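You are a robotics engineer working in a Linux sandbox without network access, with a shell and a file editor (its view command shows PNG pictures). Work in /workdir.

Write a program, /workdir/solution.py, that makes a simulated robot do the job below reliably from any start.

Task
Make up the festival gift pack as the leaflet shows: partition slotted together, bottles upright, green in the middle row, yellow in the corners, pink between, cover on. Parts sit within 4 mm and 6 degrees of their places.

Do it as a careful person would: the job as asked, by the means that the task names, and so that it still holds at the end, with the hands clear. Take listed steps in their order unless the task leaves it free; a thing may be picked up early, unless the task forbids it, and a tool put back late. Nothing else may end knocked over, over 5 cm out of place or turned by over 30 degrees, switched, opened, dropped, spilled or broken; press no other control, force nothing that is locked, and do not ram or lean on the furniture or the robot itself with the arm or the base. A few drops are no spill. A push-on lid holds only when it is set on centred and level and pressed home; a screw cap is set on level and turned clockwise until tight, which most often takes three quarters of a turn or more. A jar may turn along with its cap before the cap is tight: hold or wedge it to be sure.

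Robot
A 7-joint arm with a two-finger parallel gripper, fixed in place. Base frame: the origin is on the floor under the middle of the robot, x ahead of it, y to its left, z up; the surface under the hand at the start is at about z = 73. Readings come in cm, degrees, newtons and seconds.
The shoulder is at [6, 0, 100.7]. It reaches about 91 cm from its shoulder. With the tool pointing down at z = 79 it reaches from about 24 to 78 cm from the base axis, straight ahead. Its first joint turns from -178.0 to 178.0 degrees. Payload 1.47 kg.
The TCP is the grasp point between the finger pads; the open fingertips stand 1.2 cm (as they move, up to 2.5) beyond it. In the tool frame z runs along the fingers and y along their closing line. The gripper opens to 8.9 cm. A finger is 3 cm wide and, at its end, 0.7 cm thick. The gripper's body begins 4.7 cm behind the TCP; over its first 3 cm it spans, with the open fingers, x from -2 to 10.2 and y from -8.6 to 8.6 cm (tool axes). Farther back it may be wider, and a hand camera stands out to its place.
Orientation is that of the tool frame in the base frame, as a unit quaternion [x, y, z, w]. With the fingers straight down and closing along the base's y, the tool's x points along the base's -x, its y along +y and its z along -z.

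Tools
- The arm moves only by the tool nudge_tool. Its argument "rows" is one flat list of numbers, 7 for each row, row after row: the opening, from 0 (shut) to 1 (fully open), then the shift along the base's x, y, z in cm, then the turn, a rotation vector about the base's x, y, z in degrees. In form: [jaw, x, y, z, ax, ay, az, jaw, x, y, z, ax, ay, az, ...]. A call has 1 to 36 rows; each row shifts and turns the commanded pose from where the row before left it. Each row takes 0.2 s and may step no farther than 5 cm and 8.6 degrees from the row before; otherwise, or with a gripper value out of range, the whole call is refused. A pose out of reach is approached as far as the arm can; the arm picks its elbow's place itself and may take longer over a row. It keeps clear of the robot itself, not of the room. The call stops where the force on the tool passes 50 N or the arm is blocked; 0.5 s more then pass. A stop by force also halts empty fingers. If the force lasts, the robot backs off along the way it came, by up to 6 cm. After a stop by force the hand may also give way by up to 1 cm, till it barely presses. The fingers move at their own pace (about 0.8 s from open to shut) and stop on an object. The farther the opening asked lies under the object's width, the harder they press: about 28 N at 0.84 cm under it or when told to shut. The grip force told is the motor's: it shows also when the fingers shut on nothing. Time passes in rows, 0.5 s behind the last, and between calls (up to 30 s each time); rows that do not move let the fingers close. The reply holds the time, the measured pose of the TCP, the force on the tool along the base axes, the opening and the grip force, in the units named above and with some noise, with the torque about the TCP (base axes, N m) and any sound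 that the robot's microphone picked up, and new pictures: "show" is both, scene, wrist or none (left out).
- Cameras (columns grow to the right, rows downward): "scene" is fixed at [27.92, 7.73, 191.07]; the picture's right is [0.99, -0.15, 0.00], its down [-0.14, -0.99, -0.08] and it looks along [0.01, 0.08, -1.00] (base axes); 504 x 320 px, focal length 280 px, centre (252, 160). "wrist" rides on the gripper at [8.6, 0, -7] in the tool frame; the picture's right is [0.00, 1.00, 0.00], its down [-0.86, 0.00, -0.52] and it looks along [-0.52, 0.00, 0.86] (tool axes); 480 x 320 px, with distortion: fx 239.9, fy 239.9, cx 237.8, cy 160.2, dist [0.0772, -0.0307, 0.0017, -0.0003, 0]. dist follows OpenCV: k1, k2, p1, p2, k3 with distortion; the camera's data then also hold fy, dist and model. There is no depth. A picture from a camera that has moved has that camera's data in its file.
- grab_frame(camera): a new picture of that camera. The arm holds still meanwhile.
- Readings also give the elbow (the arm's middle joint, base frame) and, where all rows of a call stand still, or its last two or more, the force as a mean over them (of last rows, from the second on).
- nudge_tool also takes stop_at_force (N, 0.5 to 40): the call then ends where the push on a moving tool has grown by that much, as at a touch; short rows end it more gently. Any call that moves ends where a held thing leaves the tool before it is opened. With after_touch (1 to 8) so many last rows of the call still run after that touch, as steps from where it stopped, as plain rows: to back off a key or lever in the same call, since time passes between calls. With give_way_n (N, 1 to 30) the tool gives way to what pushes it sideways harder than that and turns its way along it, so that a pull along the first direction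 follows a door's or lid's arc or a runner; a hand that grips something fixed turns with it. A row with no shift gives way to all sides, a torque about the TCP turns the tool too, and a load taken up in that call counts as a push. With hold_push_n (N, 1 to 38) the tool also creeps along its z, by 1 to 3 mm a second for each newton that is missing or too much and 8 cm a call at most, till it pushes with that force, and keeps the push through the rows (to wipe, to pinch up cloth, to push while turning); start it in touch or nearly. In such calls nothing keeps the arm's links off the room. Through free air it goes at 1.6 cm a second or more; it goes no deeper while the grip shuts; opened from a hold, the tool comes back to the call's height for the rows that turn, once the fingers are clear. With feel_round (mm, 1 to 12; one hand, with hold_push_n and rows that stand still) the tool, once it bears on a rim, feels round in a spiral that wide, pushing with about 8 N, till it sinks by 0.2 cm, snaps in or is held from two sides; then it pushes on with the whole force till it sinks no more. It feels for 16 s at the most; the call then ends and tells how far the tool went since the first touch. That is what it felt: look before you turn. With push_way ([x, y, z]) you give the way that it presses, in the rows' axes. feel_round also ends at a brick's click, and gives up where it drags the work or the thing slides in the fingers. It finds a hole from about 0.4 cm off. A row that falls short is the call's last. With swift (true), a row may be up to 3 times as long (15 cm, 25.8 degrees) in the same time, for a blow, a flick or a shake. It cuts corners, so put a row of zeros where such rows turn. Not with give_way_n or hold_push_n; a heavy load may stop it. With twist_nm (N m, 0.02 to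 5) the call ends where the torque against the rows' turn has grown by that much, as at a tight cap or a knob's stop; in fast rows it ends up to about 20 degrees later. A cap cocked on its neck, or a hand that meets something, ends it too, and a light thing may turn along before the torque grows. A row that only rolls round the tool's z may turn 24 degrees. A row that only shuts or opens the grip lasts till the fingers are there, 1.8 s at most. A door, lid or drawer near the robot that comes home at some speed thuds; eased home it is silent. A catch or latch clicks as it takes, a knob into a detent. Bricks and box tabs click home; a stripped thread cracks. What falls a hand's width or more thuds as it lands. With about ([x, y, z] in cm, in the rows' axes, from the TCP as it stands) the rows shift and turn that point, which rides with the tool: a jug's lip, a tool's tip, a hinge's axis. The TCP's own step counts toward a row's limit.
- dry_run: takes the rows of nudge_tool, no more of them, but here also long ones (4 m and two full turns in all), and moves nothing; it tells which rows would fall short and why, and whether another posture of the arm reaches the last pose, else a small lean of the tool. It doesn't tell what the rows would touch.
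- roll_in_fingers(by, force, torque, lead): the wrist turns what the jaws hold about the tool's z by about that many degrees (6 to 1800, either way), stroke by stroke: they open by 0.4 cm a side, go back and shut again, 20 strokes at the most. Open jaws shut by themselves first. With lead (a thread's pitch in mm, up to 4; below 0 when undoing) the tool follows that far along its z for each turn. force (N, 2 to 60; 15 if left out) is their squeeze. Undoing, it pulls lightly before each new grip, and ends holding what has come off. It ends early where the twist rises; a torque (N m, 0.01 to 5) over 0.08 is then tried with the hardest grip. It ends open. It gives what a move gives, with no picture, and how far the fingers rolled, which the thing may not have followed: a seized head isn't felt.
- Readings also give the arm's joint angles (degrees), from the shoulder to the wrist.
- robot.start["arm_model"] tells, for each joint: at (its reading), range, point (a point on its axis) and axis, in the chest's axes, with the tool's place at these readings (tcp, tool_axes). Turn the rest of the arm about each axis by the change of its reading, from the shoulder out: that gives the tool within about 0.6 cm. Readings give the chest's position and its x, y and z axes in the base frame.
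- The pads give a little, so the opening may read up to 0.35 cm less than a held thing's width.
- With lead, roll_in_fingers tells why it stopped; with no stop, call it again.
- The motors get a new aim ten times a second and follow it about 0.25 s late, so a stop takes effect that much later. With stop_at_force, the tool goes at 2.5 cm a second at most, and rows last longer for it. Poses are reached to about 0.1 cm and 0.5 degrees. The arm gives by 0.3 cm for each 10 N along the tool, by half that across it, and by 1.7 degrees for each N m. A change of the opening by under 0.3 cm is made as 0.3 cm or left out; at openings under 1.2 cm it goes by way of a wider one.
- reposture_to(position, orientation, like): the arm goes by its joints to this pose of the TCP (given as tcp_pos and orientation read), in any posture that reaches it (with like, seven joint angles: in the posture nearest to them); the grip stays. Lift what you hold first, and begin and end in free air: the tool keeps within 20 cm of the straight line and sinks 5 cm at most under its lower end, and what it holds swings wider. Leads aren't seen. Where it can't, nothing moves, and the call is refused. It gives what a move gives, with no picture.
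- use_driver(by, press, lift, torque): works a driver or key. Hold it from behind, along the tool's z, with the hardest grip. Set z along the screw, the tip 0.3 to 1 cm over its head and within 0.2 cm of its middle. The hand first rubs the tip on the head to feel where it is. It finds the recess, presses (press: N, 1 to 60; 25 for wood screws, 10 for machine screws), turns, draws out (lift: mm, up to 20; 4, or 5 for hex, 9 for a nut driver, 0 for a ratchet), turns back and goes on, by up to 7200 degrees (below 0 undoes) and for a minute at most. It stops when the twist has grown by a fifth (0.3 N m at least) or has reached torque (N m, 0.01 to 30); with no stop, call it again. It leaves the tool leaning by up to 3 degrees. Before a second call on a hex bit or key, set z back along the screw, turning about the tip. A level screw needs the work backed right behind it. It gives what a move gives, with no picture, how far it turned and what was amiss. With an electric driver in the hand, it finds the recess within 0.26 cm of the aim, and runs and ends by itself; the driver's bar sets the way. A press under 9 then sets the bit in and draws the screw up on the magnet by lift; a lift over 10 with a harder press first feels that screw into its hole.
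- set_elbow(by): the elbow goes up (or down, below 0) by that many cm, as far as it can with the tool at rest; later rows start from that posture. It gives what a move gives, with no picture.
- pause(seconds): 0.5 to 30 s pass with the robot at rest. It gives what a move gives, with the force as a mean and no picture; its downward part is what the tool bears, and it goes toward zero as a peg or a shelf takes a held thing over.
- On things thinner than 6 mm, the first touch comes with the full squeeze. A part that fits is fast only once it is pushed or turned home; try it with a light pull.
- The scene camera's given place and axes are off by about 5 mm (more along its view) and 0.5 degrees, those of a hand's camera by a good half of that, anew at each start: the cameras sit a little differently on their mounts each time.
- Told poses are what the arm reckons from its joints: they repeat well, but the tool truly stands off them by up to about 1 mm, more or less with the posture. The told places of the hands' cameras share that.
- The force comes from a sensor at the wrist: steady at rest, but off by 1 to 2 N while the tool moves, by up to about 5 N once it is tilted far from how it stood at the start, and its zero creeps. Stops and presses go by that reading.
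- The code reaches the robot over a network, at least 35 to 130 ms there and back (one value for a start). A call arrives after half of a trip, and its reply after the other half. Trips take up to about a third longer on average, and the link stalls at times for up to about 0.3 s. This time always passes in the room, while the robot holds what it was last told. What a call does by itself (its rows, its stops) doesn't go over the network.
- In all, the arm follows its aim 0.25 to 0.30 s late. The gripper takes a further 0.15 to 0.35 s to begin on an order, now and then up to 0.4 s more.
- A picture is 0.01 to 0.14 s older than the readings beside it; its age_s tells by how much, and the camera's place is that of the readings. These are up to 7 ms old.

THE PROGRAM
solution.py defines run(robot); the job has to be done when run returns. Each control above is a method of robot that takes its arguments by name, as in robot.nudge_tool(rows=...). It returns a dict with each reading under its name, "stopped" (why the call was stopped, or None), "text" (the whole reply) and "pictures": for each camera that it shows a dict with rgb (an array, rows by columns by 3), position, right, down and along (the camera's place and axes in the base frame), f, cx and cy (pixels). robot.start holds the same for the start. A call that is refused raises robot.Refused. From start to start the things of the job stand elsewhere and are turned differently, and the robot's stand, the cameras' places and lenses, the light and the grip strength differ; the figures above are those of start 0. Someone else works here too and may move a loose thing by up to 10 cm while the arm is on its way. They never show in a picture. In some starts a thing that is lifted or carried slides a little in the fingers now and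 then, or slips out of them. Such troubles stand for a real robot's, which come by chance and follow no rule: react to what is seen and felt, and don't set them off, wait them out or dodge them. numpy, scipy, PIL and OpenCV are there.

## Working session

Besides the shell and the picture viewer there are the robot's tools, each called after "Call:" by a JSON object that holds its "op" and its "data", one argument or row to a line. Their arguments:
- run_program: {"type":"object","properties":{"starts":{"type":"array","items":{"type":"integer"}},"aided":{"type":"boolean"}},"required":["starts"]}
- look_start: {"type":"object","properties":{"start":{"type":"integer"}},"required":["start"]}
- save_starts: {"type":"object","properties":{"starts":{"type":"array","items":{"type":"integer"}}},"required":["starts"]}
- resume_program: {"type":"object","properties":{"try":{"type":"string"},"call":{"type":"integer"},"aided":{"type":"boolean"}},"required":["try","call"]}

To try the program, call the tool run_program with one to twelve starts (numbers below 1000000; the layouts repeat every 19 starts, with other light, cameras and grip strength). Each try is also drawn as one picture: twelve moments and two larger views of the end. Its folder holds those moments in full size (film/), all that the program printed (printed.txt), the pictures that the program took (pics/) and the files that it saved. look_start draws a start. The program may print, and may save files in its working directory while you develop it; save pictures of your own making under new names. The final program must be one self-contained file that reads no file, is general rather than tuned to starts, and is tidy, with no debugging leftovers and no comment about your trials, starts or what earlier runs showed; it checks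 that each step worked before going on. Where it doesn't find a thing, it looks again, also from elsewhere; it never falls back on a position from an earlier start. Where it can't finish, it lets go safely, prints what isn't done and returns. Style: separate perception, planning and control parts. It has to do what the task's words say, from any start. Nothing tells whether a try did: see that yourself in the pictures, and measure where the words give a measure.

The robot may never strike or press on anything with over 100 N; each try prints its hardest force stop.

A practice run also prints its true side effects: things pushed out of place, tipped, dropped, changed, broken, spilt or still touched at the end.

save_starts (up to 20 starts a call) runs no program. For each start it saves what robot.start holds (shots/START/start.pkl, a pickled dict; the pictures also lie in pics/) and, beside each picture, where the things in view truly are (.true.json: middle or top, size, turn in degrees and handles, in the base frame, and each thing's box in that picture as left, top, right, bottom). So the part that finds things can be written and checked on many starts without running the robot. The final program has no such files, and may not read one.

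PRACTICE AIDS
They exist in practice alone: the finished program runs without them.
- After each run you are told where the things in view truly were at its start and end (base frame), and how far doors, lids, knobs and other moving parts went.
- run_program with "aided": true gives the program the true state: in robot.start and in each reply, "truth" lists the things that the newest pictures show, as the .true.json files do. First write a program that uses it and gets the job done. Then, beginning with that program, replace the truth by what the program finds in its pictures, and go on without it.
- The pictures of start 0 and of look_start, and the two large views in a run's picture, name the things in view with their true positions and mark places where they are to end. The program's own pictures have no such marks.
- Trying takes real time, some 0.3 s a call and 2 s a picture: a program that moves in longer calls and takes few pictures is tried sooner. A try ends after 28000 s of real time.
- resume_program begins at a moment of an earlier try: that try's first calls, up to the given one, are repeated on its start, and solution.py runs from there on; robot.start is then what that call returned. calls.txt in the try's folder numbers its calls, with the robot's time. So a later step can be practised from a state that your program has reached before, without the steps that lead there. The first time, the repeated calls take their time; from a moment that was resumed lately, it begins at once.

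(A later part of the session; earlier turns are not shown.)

View /workdir/v/a.png

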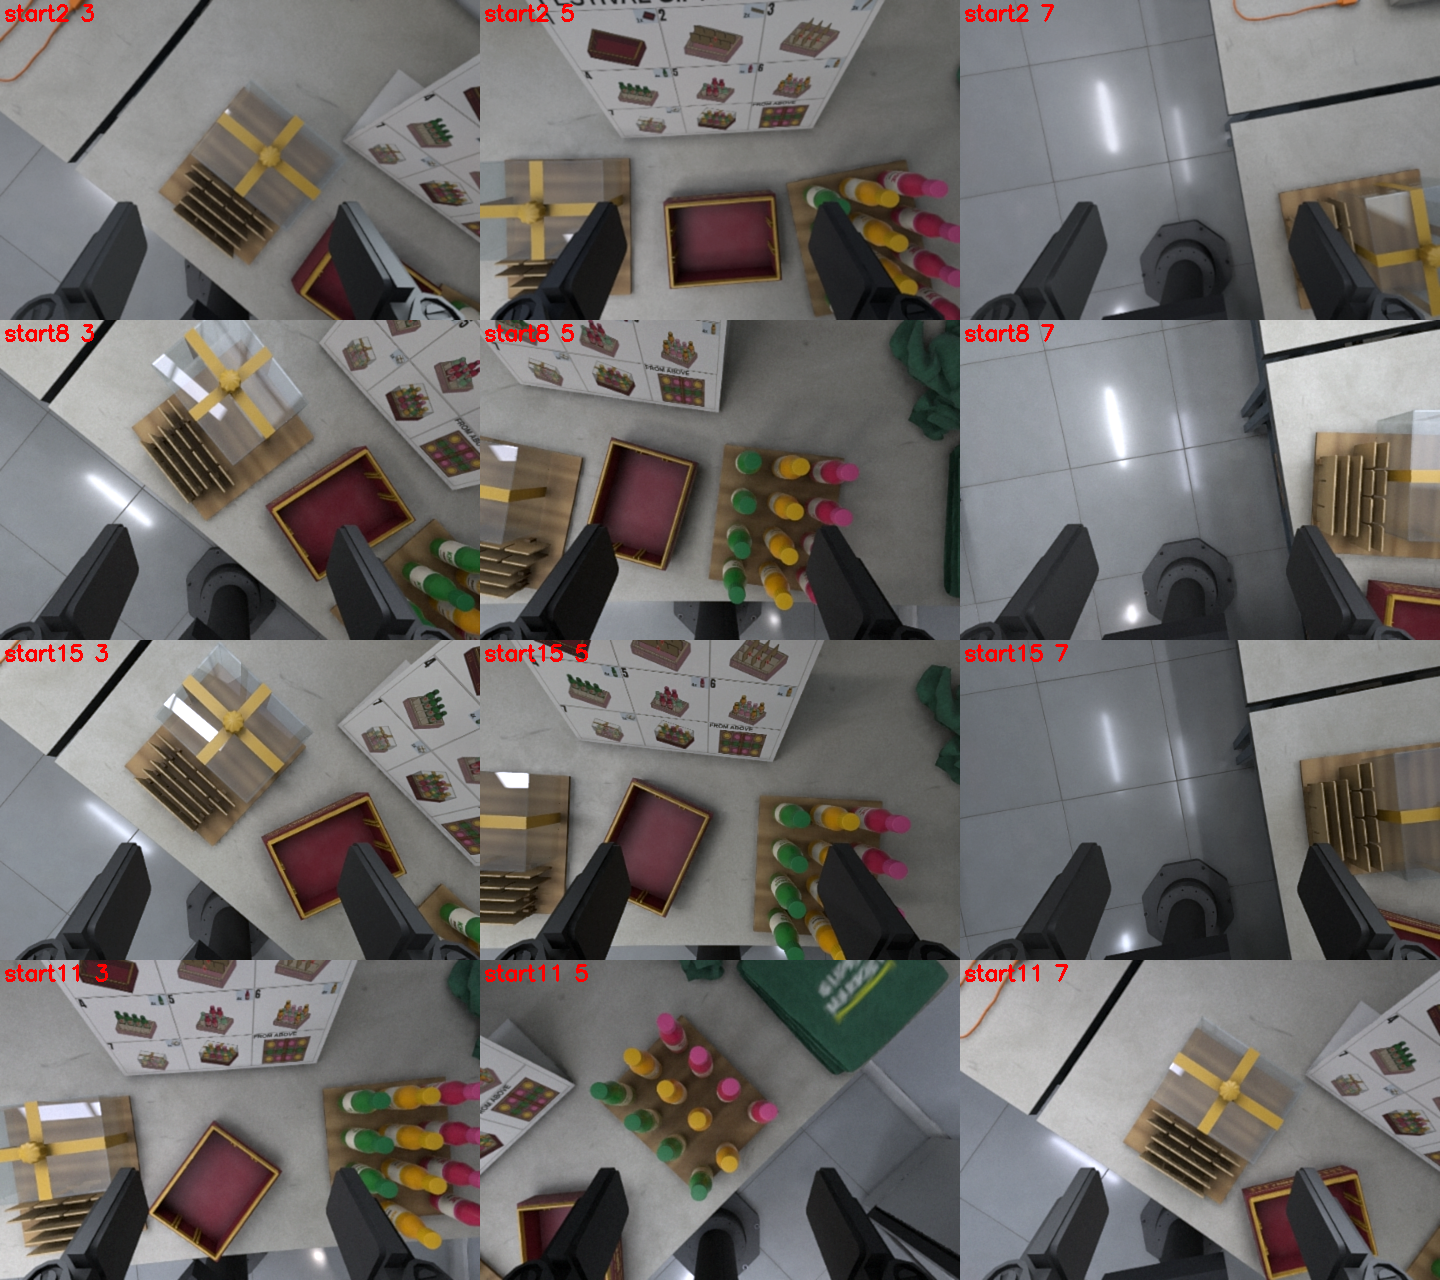

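```bash
cd /workdir && wc -l src/*.py && cat build.sh && cat src/a_head.py && cat src/z_dev.py && cat src/y_drop.py
```

```text
  121 src/a_head.py
  532 src/b_see.py
  265 src/c_plan.py
  506 src/d_ctl.py
   14 src/x_exp.py
   34 src/y_drop.py
   37 src/z_dev.py
 1509 total
#!/bin/bash
# dev build: solution.py with logging.  "./build.sh final": the clean program.  "./build.sh drop SEED [extra.py]": drops parts on purpose
cd /workdir; cat src/a_head.py src/b_see.py src/c_plan.py src/d_ctl.py > /tmp/all.py
grep -v '^ *note(' /tmp/all.py > final.py
(cat /tmp/all.py; printf '\n\ndef note(*words):\n    pass\n') > per.py
if [ "$1" = final ]; then cp final.py solution.py
elif [ "$1" = drop ]; then (cat /tmp/all.py src/y_drop.py $3; echo "SEED = $2"; cat src/z_dev.py) > solution.py
else cat /tmp/all.py src/z_dev.py > solution.py; fi
python -c "import solution, final, per"
"""Makes up the festival gift pack: partition, twelve bottles, cover.

Lengths are in cm, angles in degrees, forces in N. A pose is a 4 x 4 matrix in
the base frame. A part's own frame sits in the middle of its top face, with x
along its length and z up.
"""
import contextlib
import math
from dataclasses import dataclass

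import cv2
import numpy as np
from scipy.ndimage import gaussian_filter1d, map_coordinates
from scipy.optimize import least_squares
from scipy.spatial.transform import Rotation

# =============================================================================
# The parts and the hand
# =============================================================================
TABLE_Z = 73.0                  # first guess; the base gives the true height
BOARD = 0.8                     # thickness of the boards that the parts wait on

BASE_HEIGHT = 6.0               # the base's frame is level with its gold lip
BASE_DEPTH = 5.2
LIP_HALF = (10.45, 7.8)
LIP_SECTION = np.array([[0, 0], [0, -1.0], [0.3, 0], [0.6, -0.45], [0.6, -1.0]])
LEDGE_DEPTH = 1.0               # the cover stands on the ledge round the lip
PITCH = 5.3                     # from cell to cell

STRIP_HEIGHT = 6.0
STRIP_THICKNESS = 0.3
STRIP_SPACING = 2.3             # in the rack
STRIP_TOPS = {                  # the stretches of each strip's upper edge
    'long': [(-10.25, -5.8), (-4.8, -0.5), (0.5, 4.8), (5.8, 10.25)],
    'short': [(-7.55, 7.55)],
}

BOTTLE_COUNT = 12
BOTTLE_HEIGHT = 12.4
CAP_RADIUS = 1.41               # at the rim of its top
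CAP_ROUNDING = 0.1              # how far that rim lies under the top
BOTTLE_PROFILE = ([0, 1.8, 2.2, 5.0, BOTTLE_HEIGHT], [1.5, 1.5, 1.3, 2.25, 2.25])
COLOURS = ('green', 'pink', 'yellow')

COVER_HEIGHT = 9.0
COVER_HALF = (11.45, 8.8)
RIBBON_HALF_WIDTH = 1.1
KNOB_RADIUS = 1.85

FULL_GAP = 8.88
FINGER_HALF_WIDTH = 1.5
FINGERTIP = 2.45                # how far nearly shut fingers reach beyond the TCP


# =============================================================================
# Geometry
# =============================================================================
def frame(position=(0, 0, 0), yaw=0.0, turn=None):
    """The pose at a position, turned by yaw about z or by a Rotation."""
    pose = np.eye(4)
    if turn is None:
        turn = Rotation.from_euler('z', yaw, degrees=True)
    pose[:3, :3] = turn.as_matrix()
    pose[:3, 3] = position
    return pose


def small_move(six):
    """The pose for a shift and a rotation vector."""
    return frame(six[:3], turn=Rotation.from_rotvec(six[3:], degrees=True))


def shifted(pose, shift):
    """The pose moved along the base's axes."""
    return frame(shift) @ pose


def raised(pose, height):
    return shifted(pose, (0, 0, height))


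def inverse(pose):
    return np.linalg.inv(pose)


def transform(pose, points):
    return np.asarray(points, float) @ pose[:3, :3].T + pose[:3, 3]


def rotation_of(pose):
    return Rotation.from_matrix(pose[:3, :3])


def yaw_of(pose):
    """The yaw, taken from the y axis so that a lean about y doesn't change it."""
    return math.degrees(math.atan2(-pose[0, 1], pose[1, 1]))


def tilt_of(pose):
    return math.degrees(math.acos(min(1.0, abs(pose[2, 2]))))


def wrap(angle, period=360.0):
    return (angle + period / 2) % period - period / 2


def unit(angle):
    """The level unit vector at an angle from x."""
    return np.array([math.cos(math.radians(angle)), math.sin(math.radians(angle)), 0.0])


def nearest_way_round(pose, yaw):
    """The pose of a part whose two ends are alike, named so that its yaw is nearest to the one given."""
    return pose @ frame(yaw=180 * round(wrap(yaw - yaw_of(pose)) / 180))


def apart(a, b):
    """The level distance between two poses."""
    return float(np.linalg.norm(a[:2, 3] - b[:2, 3]))




# ---- development wrapper ----
import pickle, traceback
np.set_printoptions(suppress=True, linewidth=220, precision=2)
_LOG = []; _CALLS = []
def _fmt(w):
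    if isinstance(w, Fit):
        return f"[{w.pose[:3,3]} yaw {yaw_of(w.pose):.1f} tilt {tilt_of(w.pose):.1f} sup {w.support:.2f} n {w.matches} sd {np.round(w.doubt,3)}]"
    if isinstance(w, np.ndarray) and w.shape == (4, 4):
        return f"<{w[:3,3]} yaw {yaw_of(w):.1f} tilt {tilt_of(w):.1f}>"
    if isinstance(w, (float, np.floating)): return f"{w:.2f}"
    if isinstance(w, (list, tuple)): return '(' + ' '.join(_fmt(x) for x in w) + ')'
    return str(w)
def note(*words):
    _LOG.append(f"#{len(_CALLS)} " + ' '.join(_fmt(w) for w in words))
class _Spy:
    def __init__(s, robot): s._r = robot; s.start = robot.start; s.Refused = robot.Refused
    def __getattr__(s, name):
        f = getattr(s._r, name)
        def g(**k):
            try: r = f(**k)
            except s.Refused as e:
                _LOG.append(f"   REFUSED {name} {e}"); raise
            _CALLS.append((name, k, r))
            extra = [l for l in r['text'].split('\n') if l.split(':')[0] not in ('time_s','tcp_pos','orientation','wrist_force','torque','finger_gap','gripper_force','joint angles','elbow','chest position','chest axes','mean force',"joints allow a turn about the tool's z of")]
            extra=[e for e in extra if 'changed by as much' not in e]
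            if extra or r['stopped'] and 'changed by as much' not in r['stopped']: _LOG.append(f"   #{len(_CALLS)} t={r['time_s']} {r['tcp_pos']} gap {r['finger_gap']} stop={(r['stopped'] or '')[:60]} {[e[:150] for e in extra if not e.startswith('stopped in row')]}")
            return r
        return g
_run = run
def run(robot):
    try: _run(_Spy(robot))
    except Exception: 
        _LOG.append(traceback.format_exc()); print(traceback.format_exc()[-600:])
    open('log.txt', 'w').write('\n'.join(_LOG) + '\n')
    pickle.dump((robot.start, _CALLS), open('calls.pkl', 'wb'))


# ---- development: drops parts on purpose, by opening the fingers ----
import random
DROP = dict(strip=1.0, bottle=0.6, cover=1.0, early=0.4, skip=True)
class _Dropper:
    def __init__(s, robot):
        s._r = robot; s.start = robot.start; s.Refused = robot.Refused; s.left = None; s.job = None; s.done = set()
        s.rnd = random.Random(int(abs(sum(robot.start['tcp_pos'])) * 100) + SEED); s.load = None
    def __getattr__(s, name): return getattr(s._r, name)
    def nudge_tool(s, rows, **k):
        load = s.job.arm.load
        if load is not s.load:
            s.load = load; s.left = None
            key = len(s.job.to_do)
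            if load and key not in s.done:
                s.done.add(key)
                kind = 'strip' if load.handling is STRIP else 'bottle' if load.handling is BOTTLE else 'cover'
                if s.rnd.random() < DROP[kind]:
                    s.left = s.rnd.choice([1, 2, 2, 3]) if s.rnd.random() < DROP['early'] * (kind == 'strip') else s.rnd.randrange(4, 40)
        R = np.array(rows).reshape(-1, 7)
        if s.left is None or not load: return s._r.nudge_tool(rows=rows, **k)
        if s.left >= len(R):
            s.left -= len(R); return s._r.nudge_tool(rows=rows, **k)
        R = R[:s.left + 3].copy(); R[s.left:, 0] = (load.handling.width + 0.45) / FULL_GAP
        R = np.vstack([R, [R[-1, 0], 0, 0, 0, 0, 0, 0]]); n = s.left; s.left = None
        s._r.nudge_tool(rows=R.ravel().tolist())
        r = dict(s._r.nudge_tool(rows=[0.0] * 7)); r['stopped'] = 'dropped on purpose'
        note('DROPPED', n, r['tcp_pos'])
        return r
_Job = Job
class Job(_Job):
    def __init__(s, robot):
        d = _Dropper(robot); super().__init__(d); d.job = s
```

```bash
cd /workdir && cat src/b_see.py
```

```text
# =============================================================================
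# Perception: the wrist camera
# =============================================================================
def tool_pose(reply):
    return frame(reply['tcp_pos'], turn=Rotation.from_quat(reply['orientation']))


def camera_axes(picture):
    return Rotation.from_matrix(np.column_stack([picture[k] for k in ('right', 'down', 'along')]))


def past_bottles(eye, points, bottles):
    """Which lines of sight miss all of the bottles."""
    depths = np.linspace(0, BOTTLE_HEIGHT, 14)
    radii = np.interp(depths, *BOTTLE_PROFILE) + 0.2
    rays = points - eye
    clear = np.ones(len(points), bool)
    for bottle in bottles:
        axis = transform(bottle, np.outer(-depths, [0, 0, 1]))
        share = (axis[:, 2, None] - eye[2]) / np.minimum(rays[:, 2], -0.01)
        miss = np.linalg.norm(eye[:2] + share[..., None] * rays[:, :2] - axis[:, None, :2], axis=2)
        clear &= ~((miss < radii[:, None]) & (share > 0) & (share < 1.02)).any(0)
    return clear


def past_ribbon(eye, points, cover):
    """Which lines of sight miss the ribbon and the knob on the cover's top."""
    eye, points = transform(inverse(cover), eye), transform(inverse(cover), points)
    hits = np.abs(eye[:2] + (points - eye)[:, :2] * eye[2] / np.maximum(eye[2] - points[:, 2:], 0.01))
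    return (hits.min(1) > RIBBON_HALF_WIDTH + 0.15) & (np.hypot(*hits.T) > KNOB_RADIUS + 1.0)


class Camera:
    """The wrist camera: its lens, its seat on the hand and its colour balance."""

    def __init__(self, reply):
        picture = reply['pictures']['wrist']
        self.height, self.width = picture['rgb'].shape[:2]
        self.focal = np.array([picture['f'], picture.get('fy', picture['f'])], float)
        self.centre = np.array([picture['cx'], picture['cy']], float) - 0.5
        self.distortion = np.array(picture.get('dist', np.zeros(5)), float)
        self.told_mount = inverse(tool_pose(reply)) @ frame(picture['position'], turn=camera_axes(picture))
        self.correction = np.zeros(6)
        self.gain = np.ones(3)
        self.balance([picture['rgb']])

    @property
    def mount(self):
        return self.told_mount @ small_move(self.correction)

    def balance(self, images):
        """Sets the gains so that the room's greys come out as an even 0.5."""
        pixels = np.vstack([cv2.blur(image, (5, 5))[::4, ::4].reshape(-1, 3) for image in images]).astype(float)
        pixels = pixels[pixels.sum(1) >= np.median(pixels.sum(1))] + 1
        tint = np.log(pixels / pixels.mean(1, keepdims=True))
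        off_grey = np.abs(tint - np.median(tint, 0)).sum(1)
        self.gain = 0.5 / np.median(pixels[off_grey <= np.median(off_grey)], 0)

    def pixels(self, points):
        """Where points, given in the camera's frame, fall in the picture."""
        depth = np.maximum(points[..., 2], 1e-3)
        x, y = np.clip(points[..., 0] / depth, -1.4, 1.4), np.clip(points[..., 1] / depth, -1.1, 1.1)
        k1, k2, p1, p2, k3 = self.distortion
        r2 = x * x + y * y
        radial = 1 + r2 * (k1 + r2 * (k2 + r2 * k3))
        bent = np.stack([x * radial + 2 * p1 * x * y + p2 * (r2 + 2 * x * x),
                         y * radial + p1 * (r2 + 2 * y * y) + 2 * p2 * x * y], -1)
        return bent * self.focal + self.centre


class View:
    """One wrist picture with the pose that it was taken from."""

    def __init__(self, camera, reply):
        picture = reply['pictures']['wrist']
        self.camera = camera
        self.raw = picture['rgb']
        self.gap = reply['finger_gap']
        self.tool = frame(reply['tcp_pos'], turn=camera_axes(picture) * rotation_of(camera.told_mount).inv())
        self.bottles = []       # poses of the bottles that may be in the line of sight
        self.cover = None       # pose of the cover, if the view goes through it

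    @property
    def rgb(self):
        return (self.raw * self.camera.gain).astype(np.float32)

    @property
    def eye(self):
        return self.tool @ self.camera.mount

    def project(self, points):
        return self.camera.pixels(transform(inverse(self.eye), points))

    def clear_pixels(self):
        """The mask of the pixels that show the room and not the fingers."""
        mask = np.zeros(self.raw.shape[:2], np.uint8)
        mask[2:-2, 2:-2] = 1
        inner = self.gap / 2 - 0.15
        tip = np.interp(self.gap, [4.0, FULL_GAP], [FINGERTIP, 1.2]) + 0.15
        to_camera = inverse(self.camera.mount)
        for side in (1, -1):
            for levels in (((tip, 1.1), (tip - 3.5, 1.7)), ((tip - 3.5, 1.9), (-5.0, 4.5))):
                corners = [(x, side * y, z) for z, thick in levels for x in (-1.7, 1.7) for y in (inner, inner + thick)]
                hull = cv2.convexHull(self.camera.pixels(transform(to_camera, corners)).astype(np.int32))
                cv2.fillConvexPoly(mask, hull, 0)
        return mask

    def sees(self, points):
        """Which points are in the picture and hidden by nothing that is known."""
        uv = self.project(points)
        seen = map_coordinates(self.clear_pixels(), [uv[:, 1], uv[:, 0]], order=0) > 0
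        seen &= past_bottles(self.eye[:3, 3], points, self.bottles)
        if self.cover is not None:
            seen &= past_ribbon(self.eye[:3, 3], points, self.cover)
        return seen

    def plan(self, plane, half, step):
        """The picture laid out on a plane's x-y rectangle, and the mask of what it covers."""
        xs, ys = (np.arange(-round(h / step), round(h / step) + 1) * step for h in half)
        grid = np.stack([*np.meshgrid(xs, ys), np.zeros((len(ys), len(xs)))], -1)
        u, v = np.moveaxis(self.project(transform(plane, grid)).astype(np.float32), -1, 0)
        image = cv2.remap(self.rgb, u, v, cv2.INTER_LINEAR, borderMode=cv2.BORDER_REPLICATE)
        return image, cv2.remap(self.clear_pixels(), u, v, cv2.INTER_NEAREST) > 0

    def footprint(self, z):
        """A level plane and half sizes that take in most of what the picture shows at a height."""
        eye = self.eye
        height = eye[2, 3] - z
        rays = np.array([[x, y, 1] for x in (-1, 1) for y in (-0.67, 0.67)]) @ eye[:3, :3].T
        plane = frame((*eye[:2, 3], z), yaw_of(self.tool))
        corners = (rays * height / np.maximum(-rays[:, 2:], 0.6)) @ plane[:3, :3]
        low, high = corners.min(0)[:2], corners.max(0)[:2]
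        return plane @ frame((*(low + high) / 2, 0)), (high - low) / 2


# =============================================================================
# Perception: fitting a part's outline to the edges in the pictures
# =============================================================================
def brightness(rgb):
    return rgb.mean(-1)


def goldness(rgb):
    return rgb[..., 1] - rgb[..., 2]


def yellowness(rgb):
    return (rgb[..., 0] + rgb[..., 1]) / 2 - rgb[..., 2]


@dataclass
class Edges:
    """Points on a part's outline, with the outward normal and the tangent at each."""
    points: np.ndarray
    normals: np.ndarray
    tangents: np.ndarray

    @staticmethod
    def level(rows):
        points, normals = (np.array(column, float) for column in zip(*rows))
        return Edges(points, normals, np.cross(normals, [0, 0, 1]))

    def only(self, chosen):
        return Edges(self.points[chosen], self.normals[chosen], self.tangents[chosen])


@dataclass
class BaseShape:
    """Both outlines of the gold lip, as far as the packed bottles leave them in sight."""
    bottles: list

    @staticmethod
    def feature(rgb):
        return goldness(rgb)

    def edges(self, eye):
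        rows = []
        for side in range(4):
            out, along = unit(90 * side), unit(90 * side + 90)
            half, length = LIP_HALF[side % 2], LIP_HALF[1 - side % 2]
            section = LIP_SECTION + [half, 0]
            slopes = (section[:, 0] - eye @ out) / (eye[2] - section[:, 1])
            for (reach, z), sign in ((section[slopes.argmax()], 1), (section[slopes.argmin()], -1)):
                for t in np.arange(-length + 0.7, length - 0.6, 0.5):
                    at_rib = side % 2 == 0 and abs(abs(t) - PITCH / 2) < 1.3
                    if not (at_rib and sign < 0):
                        rows.append((out * reach + along * t + [0, 0, z], out * sign))
        edges = Edges.level(rows)
        return edges.only(past_bottles(eye, edges.points, self.bottles))


class CoverShape:
    """The ribbon's cross on the cover's top."""

    @staticmethod
    def feature(rgb):
        return yellowness(rgb)

    @staticmethod
    def edges(eye):
        rows = []
        for arm in range(4):
            out, across = unit(90 * arm), unit(90 * arm + 90)
            for t in np.arange(3.0, COVER_HALF[arm % 2] - 0.4, 0.4):
                rows += [(out * t + across * side * RIBBON_HALF_WIDTH, across * side) for side in (1, -1)]
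            if eye @ out < COVER_HALF[arm % 2] - 1.0:
                rows += [(out * COVER_HALF[arm % 2] + across * t, out) for t in (-0.6, -0.2, 0.2, 0.6)]
        return Edges.level(rows)


@dataclass
class StripShape:
    """The bright upper edge of a strip."""
    kind: str

    @staticmethod
    def feature(rgb):
        return brightness(rgb)

    def edges(self, eye):
        rows = []
        for start, end in STRIP_TOPS[self.kind]:
            for x in np.arange(start + 0.3, end - 0.2, 0.4):
                rows += [((x, side * STRIP_THICKNESS / 2, 0), (0, side, 0)) for side in (1, -1)]
            for y in (-0.05, 0, 0.05):
                rows += [((start, y, 0), (-1, 0, 0)), ((end, y, 0), (1, 0, 0))]
        return Edges.level(rows)


@dataclass
class CapShape:
    """The rim of a cap's top, or those of several caps."""
    centres: tuple = ((0, 0, 0),)

    @staticmethod
    def feature(rgb):
        return rgb

    def edges(self, eye):
        return Edges.level([(centre + CAP_RADIUS * unit(angle) - [0, 0, CAP_ROUNDING], unit(angle))
                            for centre in self.centres for angle in range(0, 360, 6)])


@dataclass
class Trace:
    """Where a picture shows the edges that a pose predicts."""
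    view: View
    sought: Edges               # in the part's frame
    found: Edges
    pixels: np.ndarray
    across: np.ndarray          # unit normals in the picture

    def errors(self, pose):
        return ((self.view.project(transform(pose, self.found.points)) - self.pixels) * self.across).sum(1)


def sample(image, uv):
    """A grey or colour image's values between its pixels."""
    if image.ndim == 3:
        return np.stack([sample(channel, uv) for channel in np.moveaxis(image, -1, 0)], -1)
    return map_coordinates(image, [uv[..., 1], uv[..., 0]], order=1, mode='nearest')


def trace(view, shape, pose, reach):
    """Seeks, within reach of each outline point, where the shape's feature falls off or its own colour ends."""
    eye = view.eye[:3, 3]
    edges = shape.edges(transform(inverse(pose), eye))
    edges = edges.only(view.sees(transform(pose, edges.points)))
    points = edges.points
    if not len(points):
        return Trace(view, edges, edges, np.zeros((0, 2)), np.zeros((0, 2)))
    uv, ahead, outside = (view.project(transform(pose, points + 0.05 * d)) for d in (0, edges.tangents, edges.normals))
    across = (ahead - uv)[:, ::-1] * [1, -1]
    across *= np.sign(((outside - uv) * across).sum(1))[:, None] / (np.linalg.norm(across, axis=1)[:, None] + 1e-9)
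    limit = np.maximum(1.5, reach * view.camera.focal[0] / np.linalg.norm(transform(pose, points) - eye, axis=1))
    steps = np.arange(-limit.max() - 2.5, limit.max() + 2.6, 0.25)
    line = uv[:, None] + steps[None, :, None] * across[:, None]
    feature = shape.feature(view.rgb)
    beside = across[:, None, ::-1] * [0.7, -0.7]
    profile = np.mean([sample(feature, line + k * beside) for k in (-1, 0, 1)], 0)
    if profile.ndim == 3:
        inside = profile[:, :4].mean(1, keepdims=True)
        change = np.linalg.norm(profile - inside, axis=2) / (np.linalg.norm(inside, axis=2) + 0.05)
        profile = -0.5 * np.tanh(change / 0.5)
    fall = -4 * gaussian_filter1d(profile, 2.5, axis=1, order=1)
    best = np.where(np.abs(steps) <= limit[:, None], fall, -1).argmax(1)
    before, peak, after = (fall[np.arange(len(best)), best + k] for k in (-1, 0, 1))
    found = (peak > 0.008) & (peak >= before) & (peak >= after)
    offset = steps[best] + 0.125 * (before - after) / np.minimum(before - 2 * peak + after, -1e-9)
    return Trace(view, edges, edges.only(found), (uv + offset[:, None] * across)[found], across[found])


@dataclass
class Fit:
    """A fitted pose and how well the pictures bear it out."""
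    pose: np.ndarray
    support: float              # the share of the outline in sight that lies on an edge, in x or y, whichever is worse
    matches: int
    doubt: np.ndarray           # the standard error of each of the six coordinates

    def holds(self, support=0.55, matches=25):
        return self.support > support and self.matches > matches


def fit(views, shape, pose, slack, reaches=(0.6, 0.3, 0.15)):
    """Moves a pose onto the edges; slack tells how free each of its own six coordinates is."""
    slack = np.array(slack, float)
    free = slack > 0
    move = np.zeros(6)

    def moved(values):
        move[free] = values
        return pose @ small_move(move)

    def errors(values):
        return np.hstack([t.errors(moved(values)) for t in traces] + [0.3 * values / slack[free]])

    values = np.zeros(free.sum())
    for reach in reaches:
        traces = [trace(view, shape, moved(values), reach) for view in views]
        result = least_squares(errors, values, loss='cauchy', f_scale=max(0.5, 2.5 * reach), x_scale=slack[free])
        values = result.x
    matched = np.vstack([t.found.normals for t in traces])[np.abs(result.fun[:-len(values)]) < 0.9, :2]
    sought = np.vstack([t.sought.normals for t in traces])[:, :2]
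    support = ((matched ** 2).sum(0) + 1) / ((sought ** 2).sum(0) + 1)
    doubt = np.zeros(6)
    doubt[free] = 0.5 * np.sqrt(np.diag(np.linalg.inv(result.jac.T @ result.jac + np.diag(0.25 / slack[free] ** 2))))
    return Fit(moved(values), support[free[:2]].min(), len(matched), doubt)


def calibrate(camera, views, base):
    """Finds the camera's true seat, and the base's pose, from views all round the empty base."""
    shape = BaseShape([])

    def apply(values):
        camera.correction = values[:6]
        return base @ frame(values[6:9], values[9])

    def errors(values):
        pose = apply(values)
        return np.hstack([t.errors(pose) for t in traces] + [0.75 * values[:6]])

    values = np.r_[camera.correction, np.zeros(4)]
    own = [fit([view], shape, base, (1, 1, 1, 0.5, 0.5, 2), (1.0, 0.5, 0.25)) for view in views]
    traces = [trace(view, shape, f.pose, 0.15) for view, f in zip(views, own) if f.support > 0.5]
    for scale in (3.0, 0.5):
        values = least_squares(errors, values, loss='cauchy', f_scale=scale).x
    return fit(views, shape, apply(values), (1, 1, 1, 0, 0, 2), (0.15,))


# =============================================================================
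# Perception: finding the parts
# =============================================================================
def top_hat(image, size):
    """What stands out as narrower than size pixels."""
    kernel = cv2.getStructuringElement(cv2.MORPH_ELLIPSE, (int(size) | 1, int(size) | 1))
    return cv2.morphologyEx(image, cv2.MORPH_TOPHAT, kernel)


def stencil(pattern, radius, step, yaw):
    """A matched filter, turned by yaw, for a pattern that gives (weight, region) pairs over x and y."""
    ticks = np.arange(-round(radius / step), round(radius / step) + 1) * step
    u, v = np.meshgrid(ticks, ticks)
    c, s = unit(yaw)[:2]
    return sum(weight * region / region.sum() for weight, region in pattern(c * u + s * v, c * v - s * u))


def match(image, plane, step, pattern, radius, yaws, count=1, spacing=3.0):
    """The best places of a pattern in a plan, as (score, pose), best first."""
    scores = np.array([cv2.filter2D(image, -1, stencil(pattern, radius, step, yaw), borderType=cv2.BORDER_CONSTANT)
                       for yaw in yaws])
    best, turn = scores.max(0), scores.argmax(0)
    return [(score, plane @ frame((x, y, 0), yaws[turn[row, column]]))
            for score, x, y, row, column in peaks(best, step, count, spacing)]


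def peaks(score, step, count, spacing):
    """The highest points of a score map, as (score, x, y, row, column)."""
    score, found = score.astype(np.float32), []
    for _ in range(count):
        _, value, _, (column, row) = cv2.minMaxLoc(score)
        found.append((value, (column - score.shape[1] // 2) * step, (row - score.shape[0] // 2) * step, row, column))
        cv2.circle(score, (column, row), round(spacing / step), -1.0, -1)
    return found


def lip_pattern(x, y):
    outside = np.maximum(np.abs(x) - LIP_HALF[0], np.abs(y) - LIP_HALF[1]) - 0.3
    return [(1, np.abs(outside) < 0.35), (-1, np.abs(np.abs(outside) - 1.1) < 0.3)]


def ribbon_pattern(x, y):
    x, y = np.abs(x), np.abs(y)
    off = np.minimum(x, y)
    within = (x < COVER_HALF[0]) & (y < COVER_HALF[1])
    beyond = ~within & (x < COVER_HALF[0] + 2.5) & (y < COVER_HALF[1] + 2.5) & (off < RIBBON_HALF_WIDTH)
    return [(1, within & (off < RIBBON_HALF_WIDTH)), (-0.8, within & (off > 1.4) & (off < 2.4)), (-0.2, beyond)]


def rack_pattern(x, y):
    off = np.abs(wrap(y, STRIP_SPACING))
    within = (np.abs(x) < 7.5) & (np.abs(y) < 2.5 * STRIP_SPACING)
    return [(1, within & (off < 0.25)), (-1, within & (off > 0.55))]


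def strip_pattern(kind):
    end = STRIP_TOPS[kind][-1][1]

    def pattern(x, y):
        on_top = np.any([(x > low) & (x < high) for low, high in STRIP_TOPS[kind]], 0)
        on_line = np.abs(y) < STRIP_THICKNESS / 2
        beside = on_top & (np.abs(np.abs(y) - 0.5) < 0.15)
        past = [(-0.6, on_line & (side * x > end + 0.3) & (side * x < end + 2.0)) for side in (1, -1)]
        return [(1, on_line & on_top), (-1, beside)] + past
    return pattern


def find_base(view, z, yaw=0.0, bottles=()):
    """The base anywhere in a view, its lip at about height z and its ends nearest to yaw, or None."""
    step = 0.3
    plane, half = view.footprint(z)
    image, known = view.plan(plane, half, step)
    red, green, blue = np.moveaxis(cv2.GaussianBlur(image, (0, 0), 1.0), -1, 0)
    maroon = cv2.dilate(((red > 1.35 * green) & (blue > 0.85 * green)).astype(np.uint8), np.ones((7, 7), np.uint8))
    lip = np.clip(top_hat(goldness(image), 1.6 / step) / 0.12, 0, 1) * maroon * known
    for score, pose in match(lip, plane, step, lip_pattern, 15.0, np.arange(0, 180, 3.0), count=2):
        if score > 0.12:
            found = fit([view], BaseShape(bottles), nearest_way_round(pose, yaw), (1, 1, 0.5, 0, 0, 3), (0.8, 0.4, 0.15))
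            if found.holds(matches=50) and found.doubt[:2].max() < 0.05:
                return found
    return None


def find_cover(view, z):
    """The cover anywhere in a view, its top at about height z, or None."""
    step = 0.3
    plane, half = view.footprint(z)
    image, known = view.plan(plane, half, step)
    ribbon = np.clip(top_hat(goldness(image), 4.0 / step) / 0.15, 0, 1) * known
    for score, pose in match(ribbon, plane, step, ribbon_pattern, 14.5, np.arange(0, 180, 3.0), count=2):
        if score > 0.25:
            fits = [fit([view], CoverShape, pose @ frame(yaw=turn), (1, 1, 0.5, 0, 0, 3), (0.8, 0.4, 0.15))
                    for turn in (0, 90)]
            found = max(fits, key=lambda f: f.support)
            if found.holds(0.65, 70):
                return found
    return None


def strip_ridges(image, known, step):
    """How much each point of a plan looks like the narrow tan edge of a strip."""
    red, green, blue = np.moveaxis(cv2.GaussianBlur(image, (0, 0), 0.1 / step), -1, 0)
    tan = (red > 1.12 * blue) & (green > 1.03 * blue) & (red > green) & (red < 1.5 * green)
    grey = (red < 1.1 * blue) & (red > 0.25)
    return np.clip(top_hat(brightness(image) * np.where(grey, 0.5, 1).astype(np.float32), 0.9 / step) / 0.12, 0, 1) * tan * known


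def find_rack(view, z):
    """The pose of the middle of the row of strips in a view, as (score, pose), or None."""
    step = 0.2
    plane, half = view.footprint(z)
    ridges = strip_ridges(*view.plan(plane, half, step), step)
    (score, pose), = match(ridges, plane, step, rack_pattern, 9.6, np.arange(0, 180, 3.0))
    return (score, pose) if score > 0.5 else None


def find_strips(view, near, half, turn):
    """The standing strips round a pose, turned from it by up to turn, as (kind, pose)."""
    step = 0.1
    ridges = strip_ridges(*view.plan(near, np.add(half, 12.5), step), step)
    yaws = np.arange(-turn, turn + 0.1, 1.5)
    guesses = [(score, kind, pose) for kind in STRIP_TOPS
               for score, pose in match(ridges, near, step, strip_pattern(kind), 12.5, yaws, count=12, spacing=1.5)]
    strips = []
    for score, kind, pose in sorted(guesses, key=lambda guess: -guess[0]):
        offsets = [transform(inverse(other), pose[:3, 3]) for _, other in strips]
        if score > 0.3 and not any(abs(y) < 0.9 and abs(x) < 15 for x, y, _ in offsets):
            strips.append((kind, pose))
    return strips


def colour_masks(rgb):
    """Where an image has each of the bottles' colours, in the order of COLOURS."""
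    red, green, blue = np.moveaxis(rgb, -1, 0)
    return np.array([(green > 1.2 * red) & (green > 1.1 * blue),
                     (red > 1.3 * green) & (blue > 1.1 * green),
                     (green > 1.85 * blue) & (red > green) & (red < 1.5 * green)]) & (rgb.max(-1) > 0.12)


def cap_scores(view, plane, half, step):
    """For each point of a plan, how well a plain disc of a cap's size fits there: a map for each colour."""
    image, known = view.plan(plane, half, step)
    image = cv2.GaussianBlur(image, (0, 0), 0.08 / step)
    size = round(1.4 / step) | 1
    middle = cv2.blur(image, (size, size))
    level = np.linalg.norm(middle, axis=-1) + 0.05

    def difference(offset):
        shift = np.float32([[1, 0, -offset[0] / step], [0, 1, -offset[1] / step]])
        there = cv2.warpAffine(image, shift, known.shape[::-1], borderMode=cv2.BORDER_REPLICATE)
        return np.linalg.norm(there - middle, axis=-1) / level

    def evidence(out):
        inside, outside = difference(out * (CAP_RADIUS - 0.42)), difference(out * (CAP_RADIUS + 0.33))
        return np.clip(outside / 0.15, 0, 1) - np.clip(inside / 0.2 - 0.4, 0, 1)

    whole = cv2.erode(known.astype(np.uint8), np.ones((2 * size, 2 * size), np.uint8))
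    return np.mean([evidence(unit(angle)) for angle in range(0, 360, 20)], 0) * whole * colour_masks(middle)


def find_caps(views, plane, half):
    """The caps near a plane's height, as (colour, Fit). Of several views, at least two have to show each."""
    step = 0.15
    maps = [cap_scores(view, plane, half, step) for view in views]
    slack = (1, 1, 0.5 if len(views) > 1 else 0, 0, 0, 0)
    caps = []
    for colour, scores in zip(COLOURS, zip(*maps)):
        widened = [(cv2.dilate(score, np.ones((5, 5), np.uint8)) + score) / 2 for score in scores]
        for score, x, y, _, _ in peaks(np.sort(widened, 0)[-2:].min(0), step, 8, 2.5):
            if score > 0.6:
                found = fit(views, CapShape(), plane @ frame((x, y, 0)), slack, (0.3, 0.15))
                if found.holds():
                    caps.append((colour, found))
    return caps


def colour_at(view, pose):
    """Which of the bottles' colours a view shows at a pose, or None."""
    masks = colour_masks(view.plan(pose, (0.6, 0.6), 0.15)[0].mean((0, 1)))
    return COLOURS[masks.argmax()] if masks.any() else None
```

```bash
cd /workdir && cat src/c_plan.py
```

```text
# =============================================================================
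# Planning: where the parts go
# =============================================================================
CARRY_HEIGHT = 15.0             # of a carried part's underside, over the table


@dataclass
class Handling:
    """What the hand has to know of a kind of part."""
    height: float
    width: float                # between the shut fingers
    opening: float              # to take it and to let it go, clear of its neighbours
    lift: float                 # how far it has to rise straight up from where it waits
    entry: float                # how far over its seat it can first touch the pack
    slide: float                # how far it may have slid down in the fingers unseen


STRIP = Handling(STRIP_HEIGHT, STRIP_THICKNESS, opening=0.95, lift=7.5, entry=6.0, slide=1.5)
BOTTLE = Handling(BOTTLE_HEIGHT, 2.9, opening=3.8, lift=14.2, entry=6.0, slide=1.5)
COVER = Handling(COVER_HEIGHT, 3.55, opening=6.0, lift=5.0, entry=8.2, slide=0.35)


@dataclass
class Place:
    """Where a part ends up, in the base's frame."""
    kind: str                   # 'long' or 'short' for a strip, a bottle's colour, or 'cover'
    pose: np.ndarray

    @property
    def handling(self):
        return STRIP if self.kind in STRIP_TOPS else BOTTLE if self.kind in COLOURS else COVER

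    @property
    def name(self):
        return self.kind + (' strip' if self.handling is STRIP else ' bottle' if self.handling is BOTTLE else '')

    @property
    def drop(self):
        """From the carrying height down to the seat."""
        return CARRY_HEIGHT + self.handling.height - BASE_HEIGHT - self.pose[2, 3]


def leaflet():
    """The places in the order in which they are filled."""
    def strips(kind, spots, yaw):
        return [Place(kind, frame((x * PITCH, y * PITCH, STRIP_HEIGHT - BASE_DEPTH), yaw)) for x, y in spots]

    def bottles(colour, columns, rows):
        return [Place(colour, frame((x * PITCH, y * PITCH, BOTTLE_HEIGHT - BASE_DEPTH))) for y in rows for x in columns]

    return (strips('long', [(0, 0.5), (0, -0.5)], 0)
            + strips('short', [(0, 0), (1, 0), (-1, 0)], 90)
            + bottles('green', (-0.5, 0.5, -1.5, 1.5), (0,))
            + bottles('pink', (-0.5, 0.5), (1, -1))
            + bottles('yellow', (-1.5, 1.5), (1, -1))
            + [Place('cover', frame((0, 0, COVER_HEIGHT - LEDGE_DEPTH)))])


# =============================================================================
# Planning: poses and paths of the hand
# =============================================================================
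TRAVEL_HEIGHT = 25.0            # of the empty hand, over the table
UPRIGHT_CAMERA = 29.0           # the lean at which the camera looks straight down


def hand(position, heading, lean=0.0):
    """A pose of the tool with the fingers down.

    The camera looks along the heading; a lean swings the fingertips toward the camera's side.
    """
    turn = Rotation.from_euler('ZY', [heading, lean], degrees=True) * Rotation.from_quat([0, 1, 0, 0])
    return frame(position, turn=turn)


def at_least(pose, z):
    return raised(pose, max(0.0, z - pose[2, 3]))


def eased(count):
    """Shares of a way, in at least count steps, that begin and end slowly."""
    t = np.linspace(0, 1, max(1, math.ceil(count)) + 1)[1:]
    return t * t * (3 - 2 * t)


def between(start, goal, shares):
    turn = (rotation_of(goal) * rotation_of(start).inv()).as_rotvec()
    return [frame(start[:3, 3] + share * (goal[:3, 3] - start[:3, 3]),
                  turn=Rotation.from_rotvec(share * turn) * rotation_of(start)) for share in shares]


def separation(start, goal):
    """The distance and the angle between two poses."""
    return (np.linalg.norm(goal[:3, 3] - start[:3, 3]),
            math.degrees((rotation_of(goal) * rotation_of(start).inv()).magnitude()))


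def straight(start, goal, pace):
    """An eased straight path; pace is the mean length of a step."""
    length, turn = separation(start, goal)
    return between(start, goal, eased(max(length / pace, turn / 5.0)))


def steady(start, goal, pace):
    """A straight path in even steps."""
    length, turn = separation(start, goal)
    count = max(1, math.ceil(max(length / pace, turn / 8.5)))
    return between(start, goal, np.arange(1, count + 1) / count)


@dataclass
class Grip:
    """How the hand takes a part from above."""
    heading: float
    lean: float
    depth: float                # of the middle of the fingertips, under the part's top
    aside: tuple = (0, 0, 0)    # how far the open fingers keep off the part's middle

    def pose(self, part):
        return hand(part[:3, 3] - [0, 0, self.depth], self.heading, self.lean) @ frame((0, 0, -FINGERTIP))


class Planner:
    """Chooses poses and paths that suit the arm."""

    def __init__(self, start, camera):
        model = start['arm_model']
        chest = np.array(start['chest position'], float)
        self.camera = camera
        self.angles = np.array(model['at'], float)
        self.axes = np.array(model['axis'], float)
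        self.points = np.array(model['point'], float) + chest
        self.tool = frame(np.array(model['tcp']) + chest, turn=Rotation.from_matrix(np.transpose(model['tool_axes'])))
        self.shoulder, elbow, wrist = self.points[[1, 3, 5]]
        self.arm_length = np.linalg.norm(elbow - self.shoulder) + np.linalg.norm(wrist - elbow)
        x, y, z = transform(inverse(self.tool), wrist)
        self.wrist_back, self.wrist_side = -z, math.hypot(x, y)

    # ---- the arm's reach -----------------------------------------------------
    def bearing(self, position):
        return math.degrees(math.atan2(position[1] - self.shoulder[1], position[0] - self.shoulder[0]))

    def radius(self, position):
        return math.hypot(*(position[:2] - self.shoulder[:2]))

    def around(self, bearing, radius, z):
        return np.array([*self.shoulder[:2], z]) + radius * unit(bearing)

    def homeward(self, position):
        """The heading at which the camera looks back at the robot and the last joint is centred."""
        return self.bearing(position) + 180

    def twist(self, pose):
        return wrap(yaw_of(pose) - self.homeward(pose[:3, 3]))

    def spare_reach(self, pose):
        """How far the arm is from being stretched out."""
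        flange = transform(pose, (0, 0, -self.wrist_back)) - self.shoulder
        along = flange @ pose[:3, 2]
        across = math.sqrt(flange @ flange - along ** 2)
        return self.arm_length - math.hypot(along, across - self.wrist_side)

    def strain(self, poses):
        """How badly a set of poses suits the arm; 0 is best."""
        return max(10 * max(0.0, 4.0 - self.spare_reach(p)) + 0.03 * abs(self.twist(p))
                   + max(0.0, abs(self.twist(p)) - 120) for p in poses)

    def within_reach(self, pose):
        """The pose, drawn toward the robot as far as the arm needs."""
        while self.spare_reach(pose) < 1.5 and self.radius(pose[:3, 3]) > 35:
            pose = shifted(pose, -unit(self.bearing(pose[:3, 3])))
        return pose

    def forward(self, angles):
        pose = self.tool
        for point, axis, change in list(zip(self.points, self.axes, angles - self.angles))[::-1]:
            pose = frame(point, turn=Rotation.from_rotvec(axis * change, degrees=True)) @ frame(-point) @ pose
        return pose

    def posture(self, pose):
        """Joint angles for a pose, with the elbow up."""
        def errors(angles):
            miss = inverse(pose) @ self.forward(angles)
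            return np.r_[miss[:3, 3], 20 * rotation_of(miss).as_rotvec(), 0.05 * angles[2]]
        guess = [self.bearing(pose[:3, 3]), 10, 0, 100, 0, 70, -self.twist(pose)]
        return least_squares(errors, guess, ftol=1e-3, max_nfev=15).x

    def swing(self, start, goal, pace):
        """An eased path round the robot's axis that keeps the last joint within its range."""
        def parts(pose):
            position = pose[:3, 3]
            lean = (rotation_of(pose) * rotation_of(hand((0, 0, 0), yaw_of(pose))).inv()).as_rotvec(degrees=True)
            lean = Rotation.from_euler('z', -yaw_of(pose), degrees=True).apply(lean)
            return np.r_[self.bearing(position), self.radius(position), position[2], self.twist(pose), lean]

        def pose_at(values):
            position = self.around(*values[:3])
            lean = frame(turn=Rotation.from_rotvec(values[4:], degrees=True))
            return frame(position, self.homeward(position) + values[3]) @ lean @ hand((0, 0, 0), 0)

        first, change = parts(start), parts(goal) - parts(start)
        length = np.linalg.norm([math.radians(change[0]) * max(first[1], first[1] + change[1]), *change[1:3]])
        turn = np.linalg.norm([change[0] + change[3], *change[4:]])
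        return [pose_at(first + change * share) for share in eased(max(length / pace, turn / 5.0))]

    # ---- where to look from --------------------------------------------------
    def station(self, point, distance, heading=None, lean=UPRIGHT_CAMERA):
        """The tool's pose that puts a point in the middle of the picture, as nearly as the arm can."""
        pose = hand((0, 0, 0), self.homeward(point) if heading is None else heading, lean)
        return self.within_reach(shifted(pose, point - transform(pose @ self.camera.mount, (0, 0, distance))))

    def stations_round(self, point, distance, heading=None):
        """Stations for a search: straight over a point, then farther off and on all sides."""
        turned = frame(point, self.bearing(point))
        return [self.station(transform(turned, (outward, aside, 0)), distance + farther, heading)
                for outward, aside, farther in ((0, 0, 0), (0, 7, 2), (0, -7, 2), (-9, 0, 8),
                                                (0, 15, 12), (9, 0, 12), (0, -15, 12))]

    def stations_over_base(self, over, base):
        """Stations from which the base shows past a part that is carried at the pose over."""
        eye = (over @ self.camera.mount)[:3, 3]
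        heading = frame(yaw=yaw_of(over))
        shift = base[:3, 3] - transform(heading, (11 * (1 - tilt_of(over) / 35), 0, 0)) - eye
        shift[2] = max(0.0, base[2, 3] + 28 - eye[2])
        return [self.within_reach(shifted(over, shift + transform(heading, offset)))
                for offset in ((0, 0, 0), (-6, 0, 8), (-3, 9, 8), (-3, -9, 8))]

    # ---- how to take a part and put it down ----------------------------------
    def way_round(self, place, base, held):
        """The turn about the upright with which a held part goes into its place most easily, and the strain."""
        over = raised(base @ place.pose, place.drop)
        turns = [self.homeward(over[:3, 3]) - yaw_of(over @ inverse(held))] if place.handling is BOTTLE else [0, 180]
        return min((self.strain([over @ frame(yaw=turn) @ inverse(held)]), turn) for turn in turns)[::-1]

    def easiest(self, grips, part, place, base):
        def cost(grip):
            pose = grip.pose(part)
            return (0.15 * abs(grip.lean) + self.strain([pose, raised(pose, place.handling.lift)])
                    + self.way_round(place, base, inverse(pose) @ part)[1])
        return min(grips, key=cost)

    def strip_grip(self, part, place, base, cover):
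        """Next to the cover's wall, the fingers go less deep and keep to the far side."""
        beside = transform(inverse(cover), part[:3, 3])[1]
        depth, aside = (1.15, 0.15) if abs(beside) - COVER_HALF[1] < 3.2 else (1.7, 0.0)
        return self.easiest([Grip(yaw_of(part) + turn, lean, depth, cover[:3, 1] * math.copysign(aside, beside))
                             for turn in (0, 180) for lean in range(-24, 25, 8)], part, place, base)

    def bottle_grip(self, part, place, base):
        return self.easiest([Grip(self.homeward(part[:3, 3]), lean, 1.9) for lean in range(0, 31, 6)], part, place, base)

    def cover_grip(self, part, place, base):
        """The fingers meet two of the knob's ten lobes and stay just off the top."""
        return self.easiest([Grip(yaw_of(part) + turn, lean, -0.45 - FINGER_HALF_WIDTH * math.sin(math.radians(lean)))
                             for turn in range(0, 360, 36) for lean in range(0, 37, 6)], part, place, base)

    def way_out(self, grip, part, place, base):
        """The corners of the way from a grip up to the carrying height; the wide cover also comes in, past the leaflet."""
        start = grip.pose(part)
        lifted = raised(shifted(start, grip.aside), place.handling.lift)
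        clear = self.within_reach(at_least(lifted, start[2, 3] + (base @ place.pose)[2, 3] + place.drop - part[2, 3]))
        position = clear[:3, 3]
        inward = max(0.0, self.radius(position) - self.radius(base[:3, 3]) - 4) if place.handling is COVER else 0.0
        return [start, lifted, clear, shifted(clear, -inward * unit(self.bearing(position)))]
```

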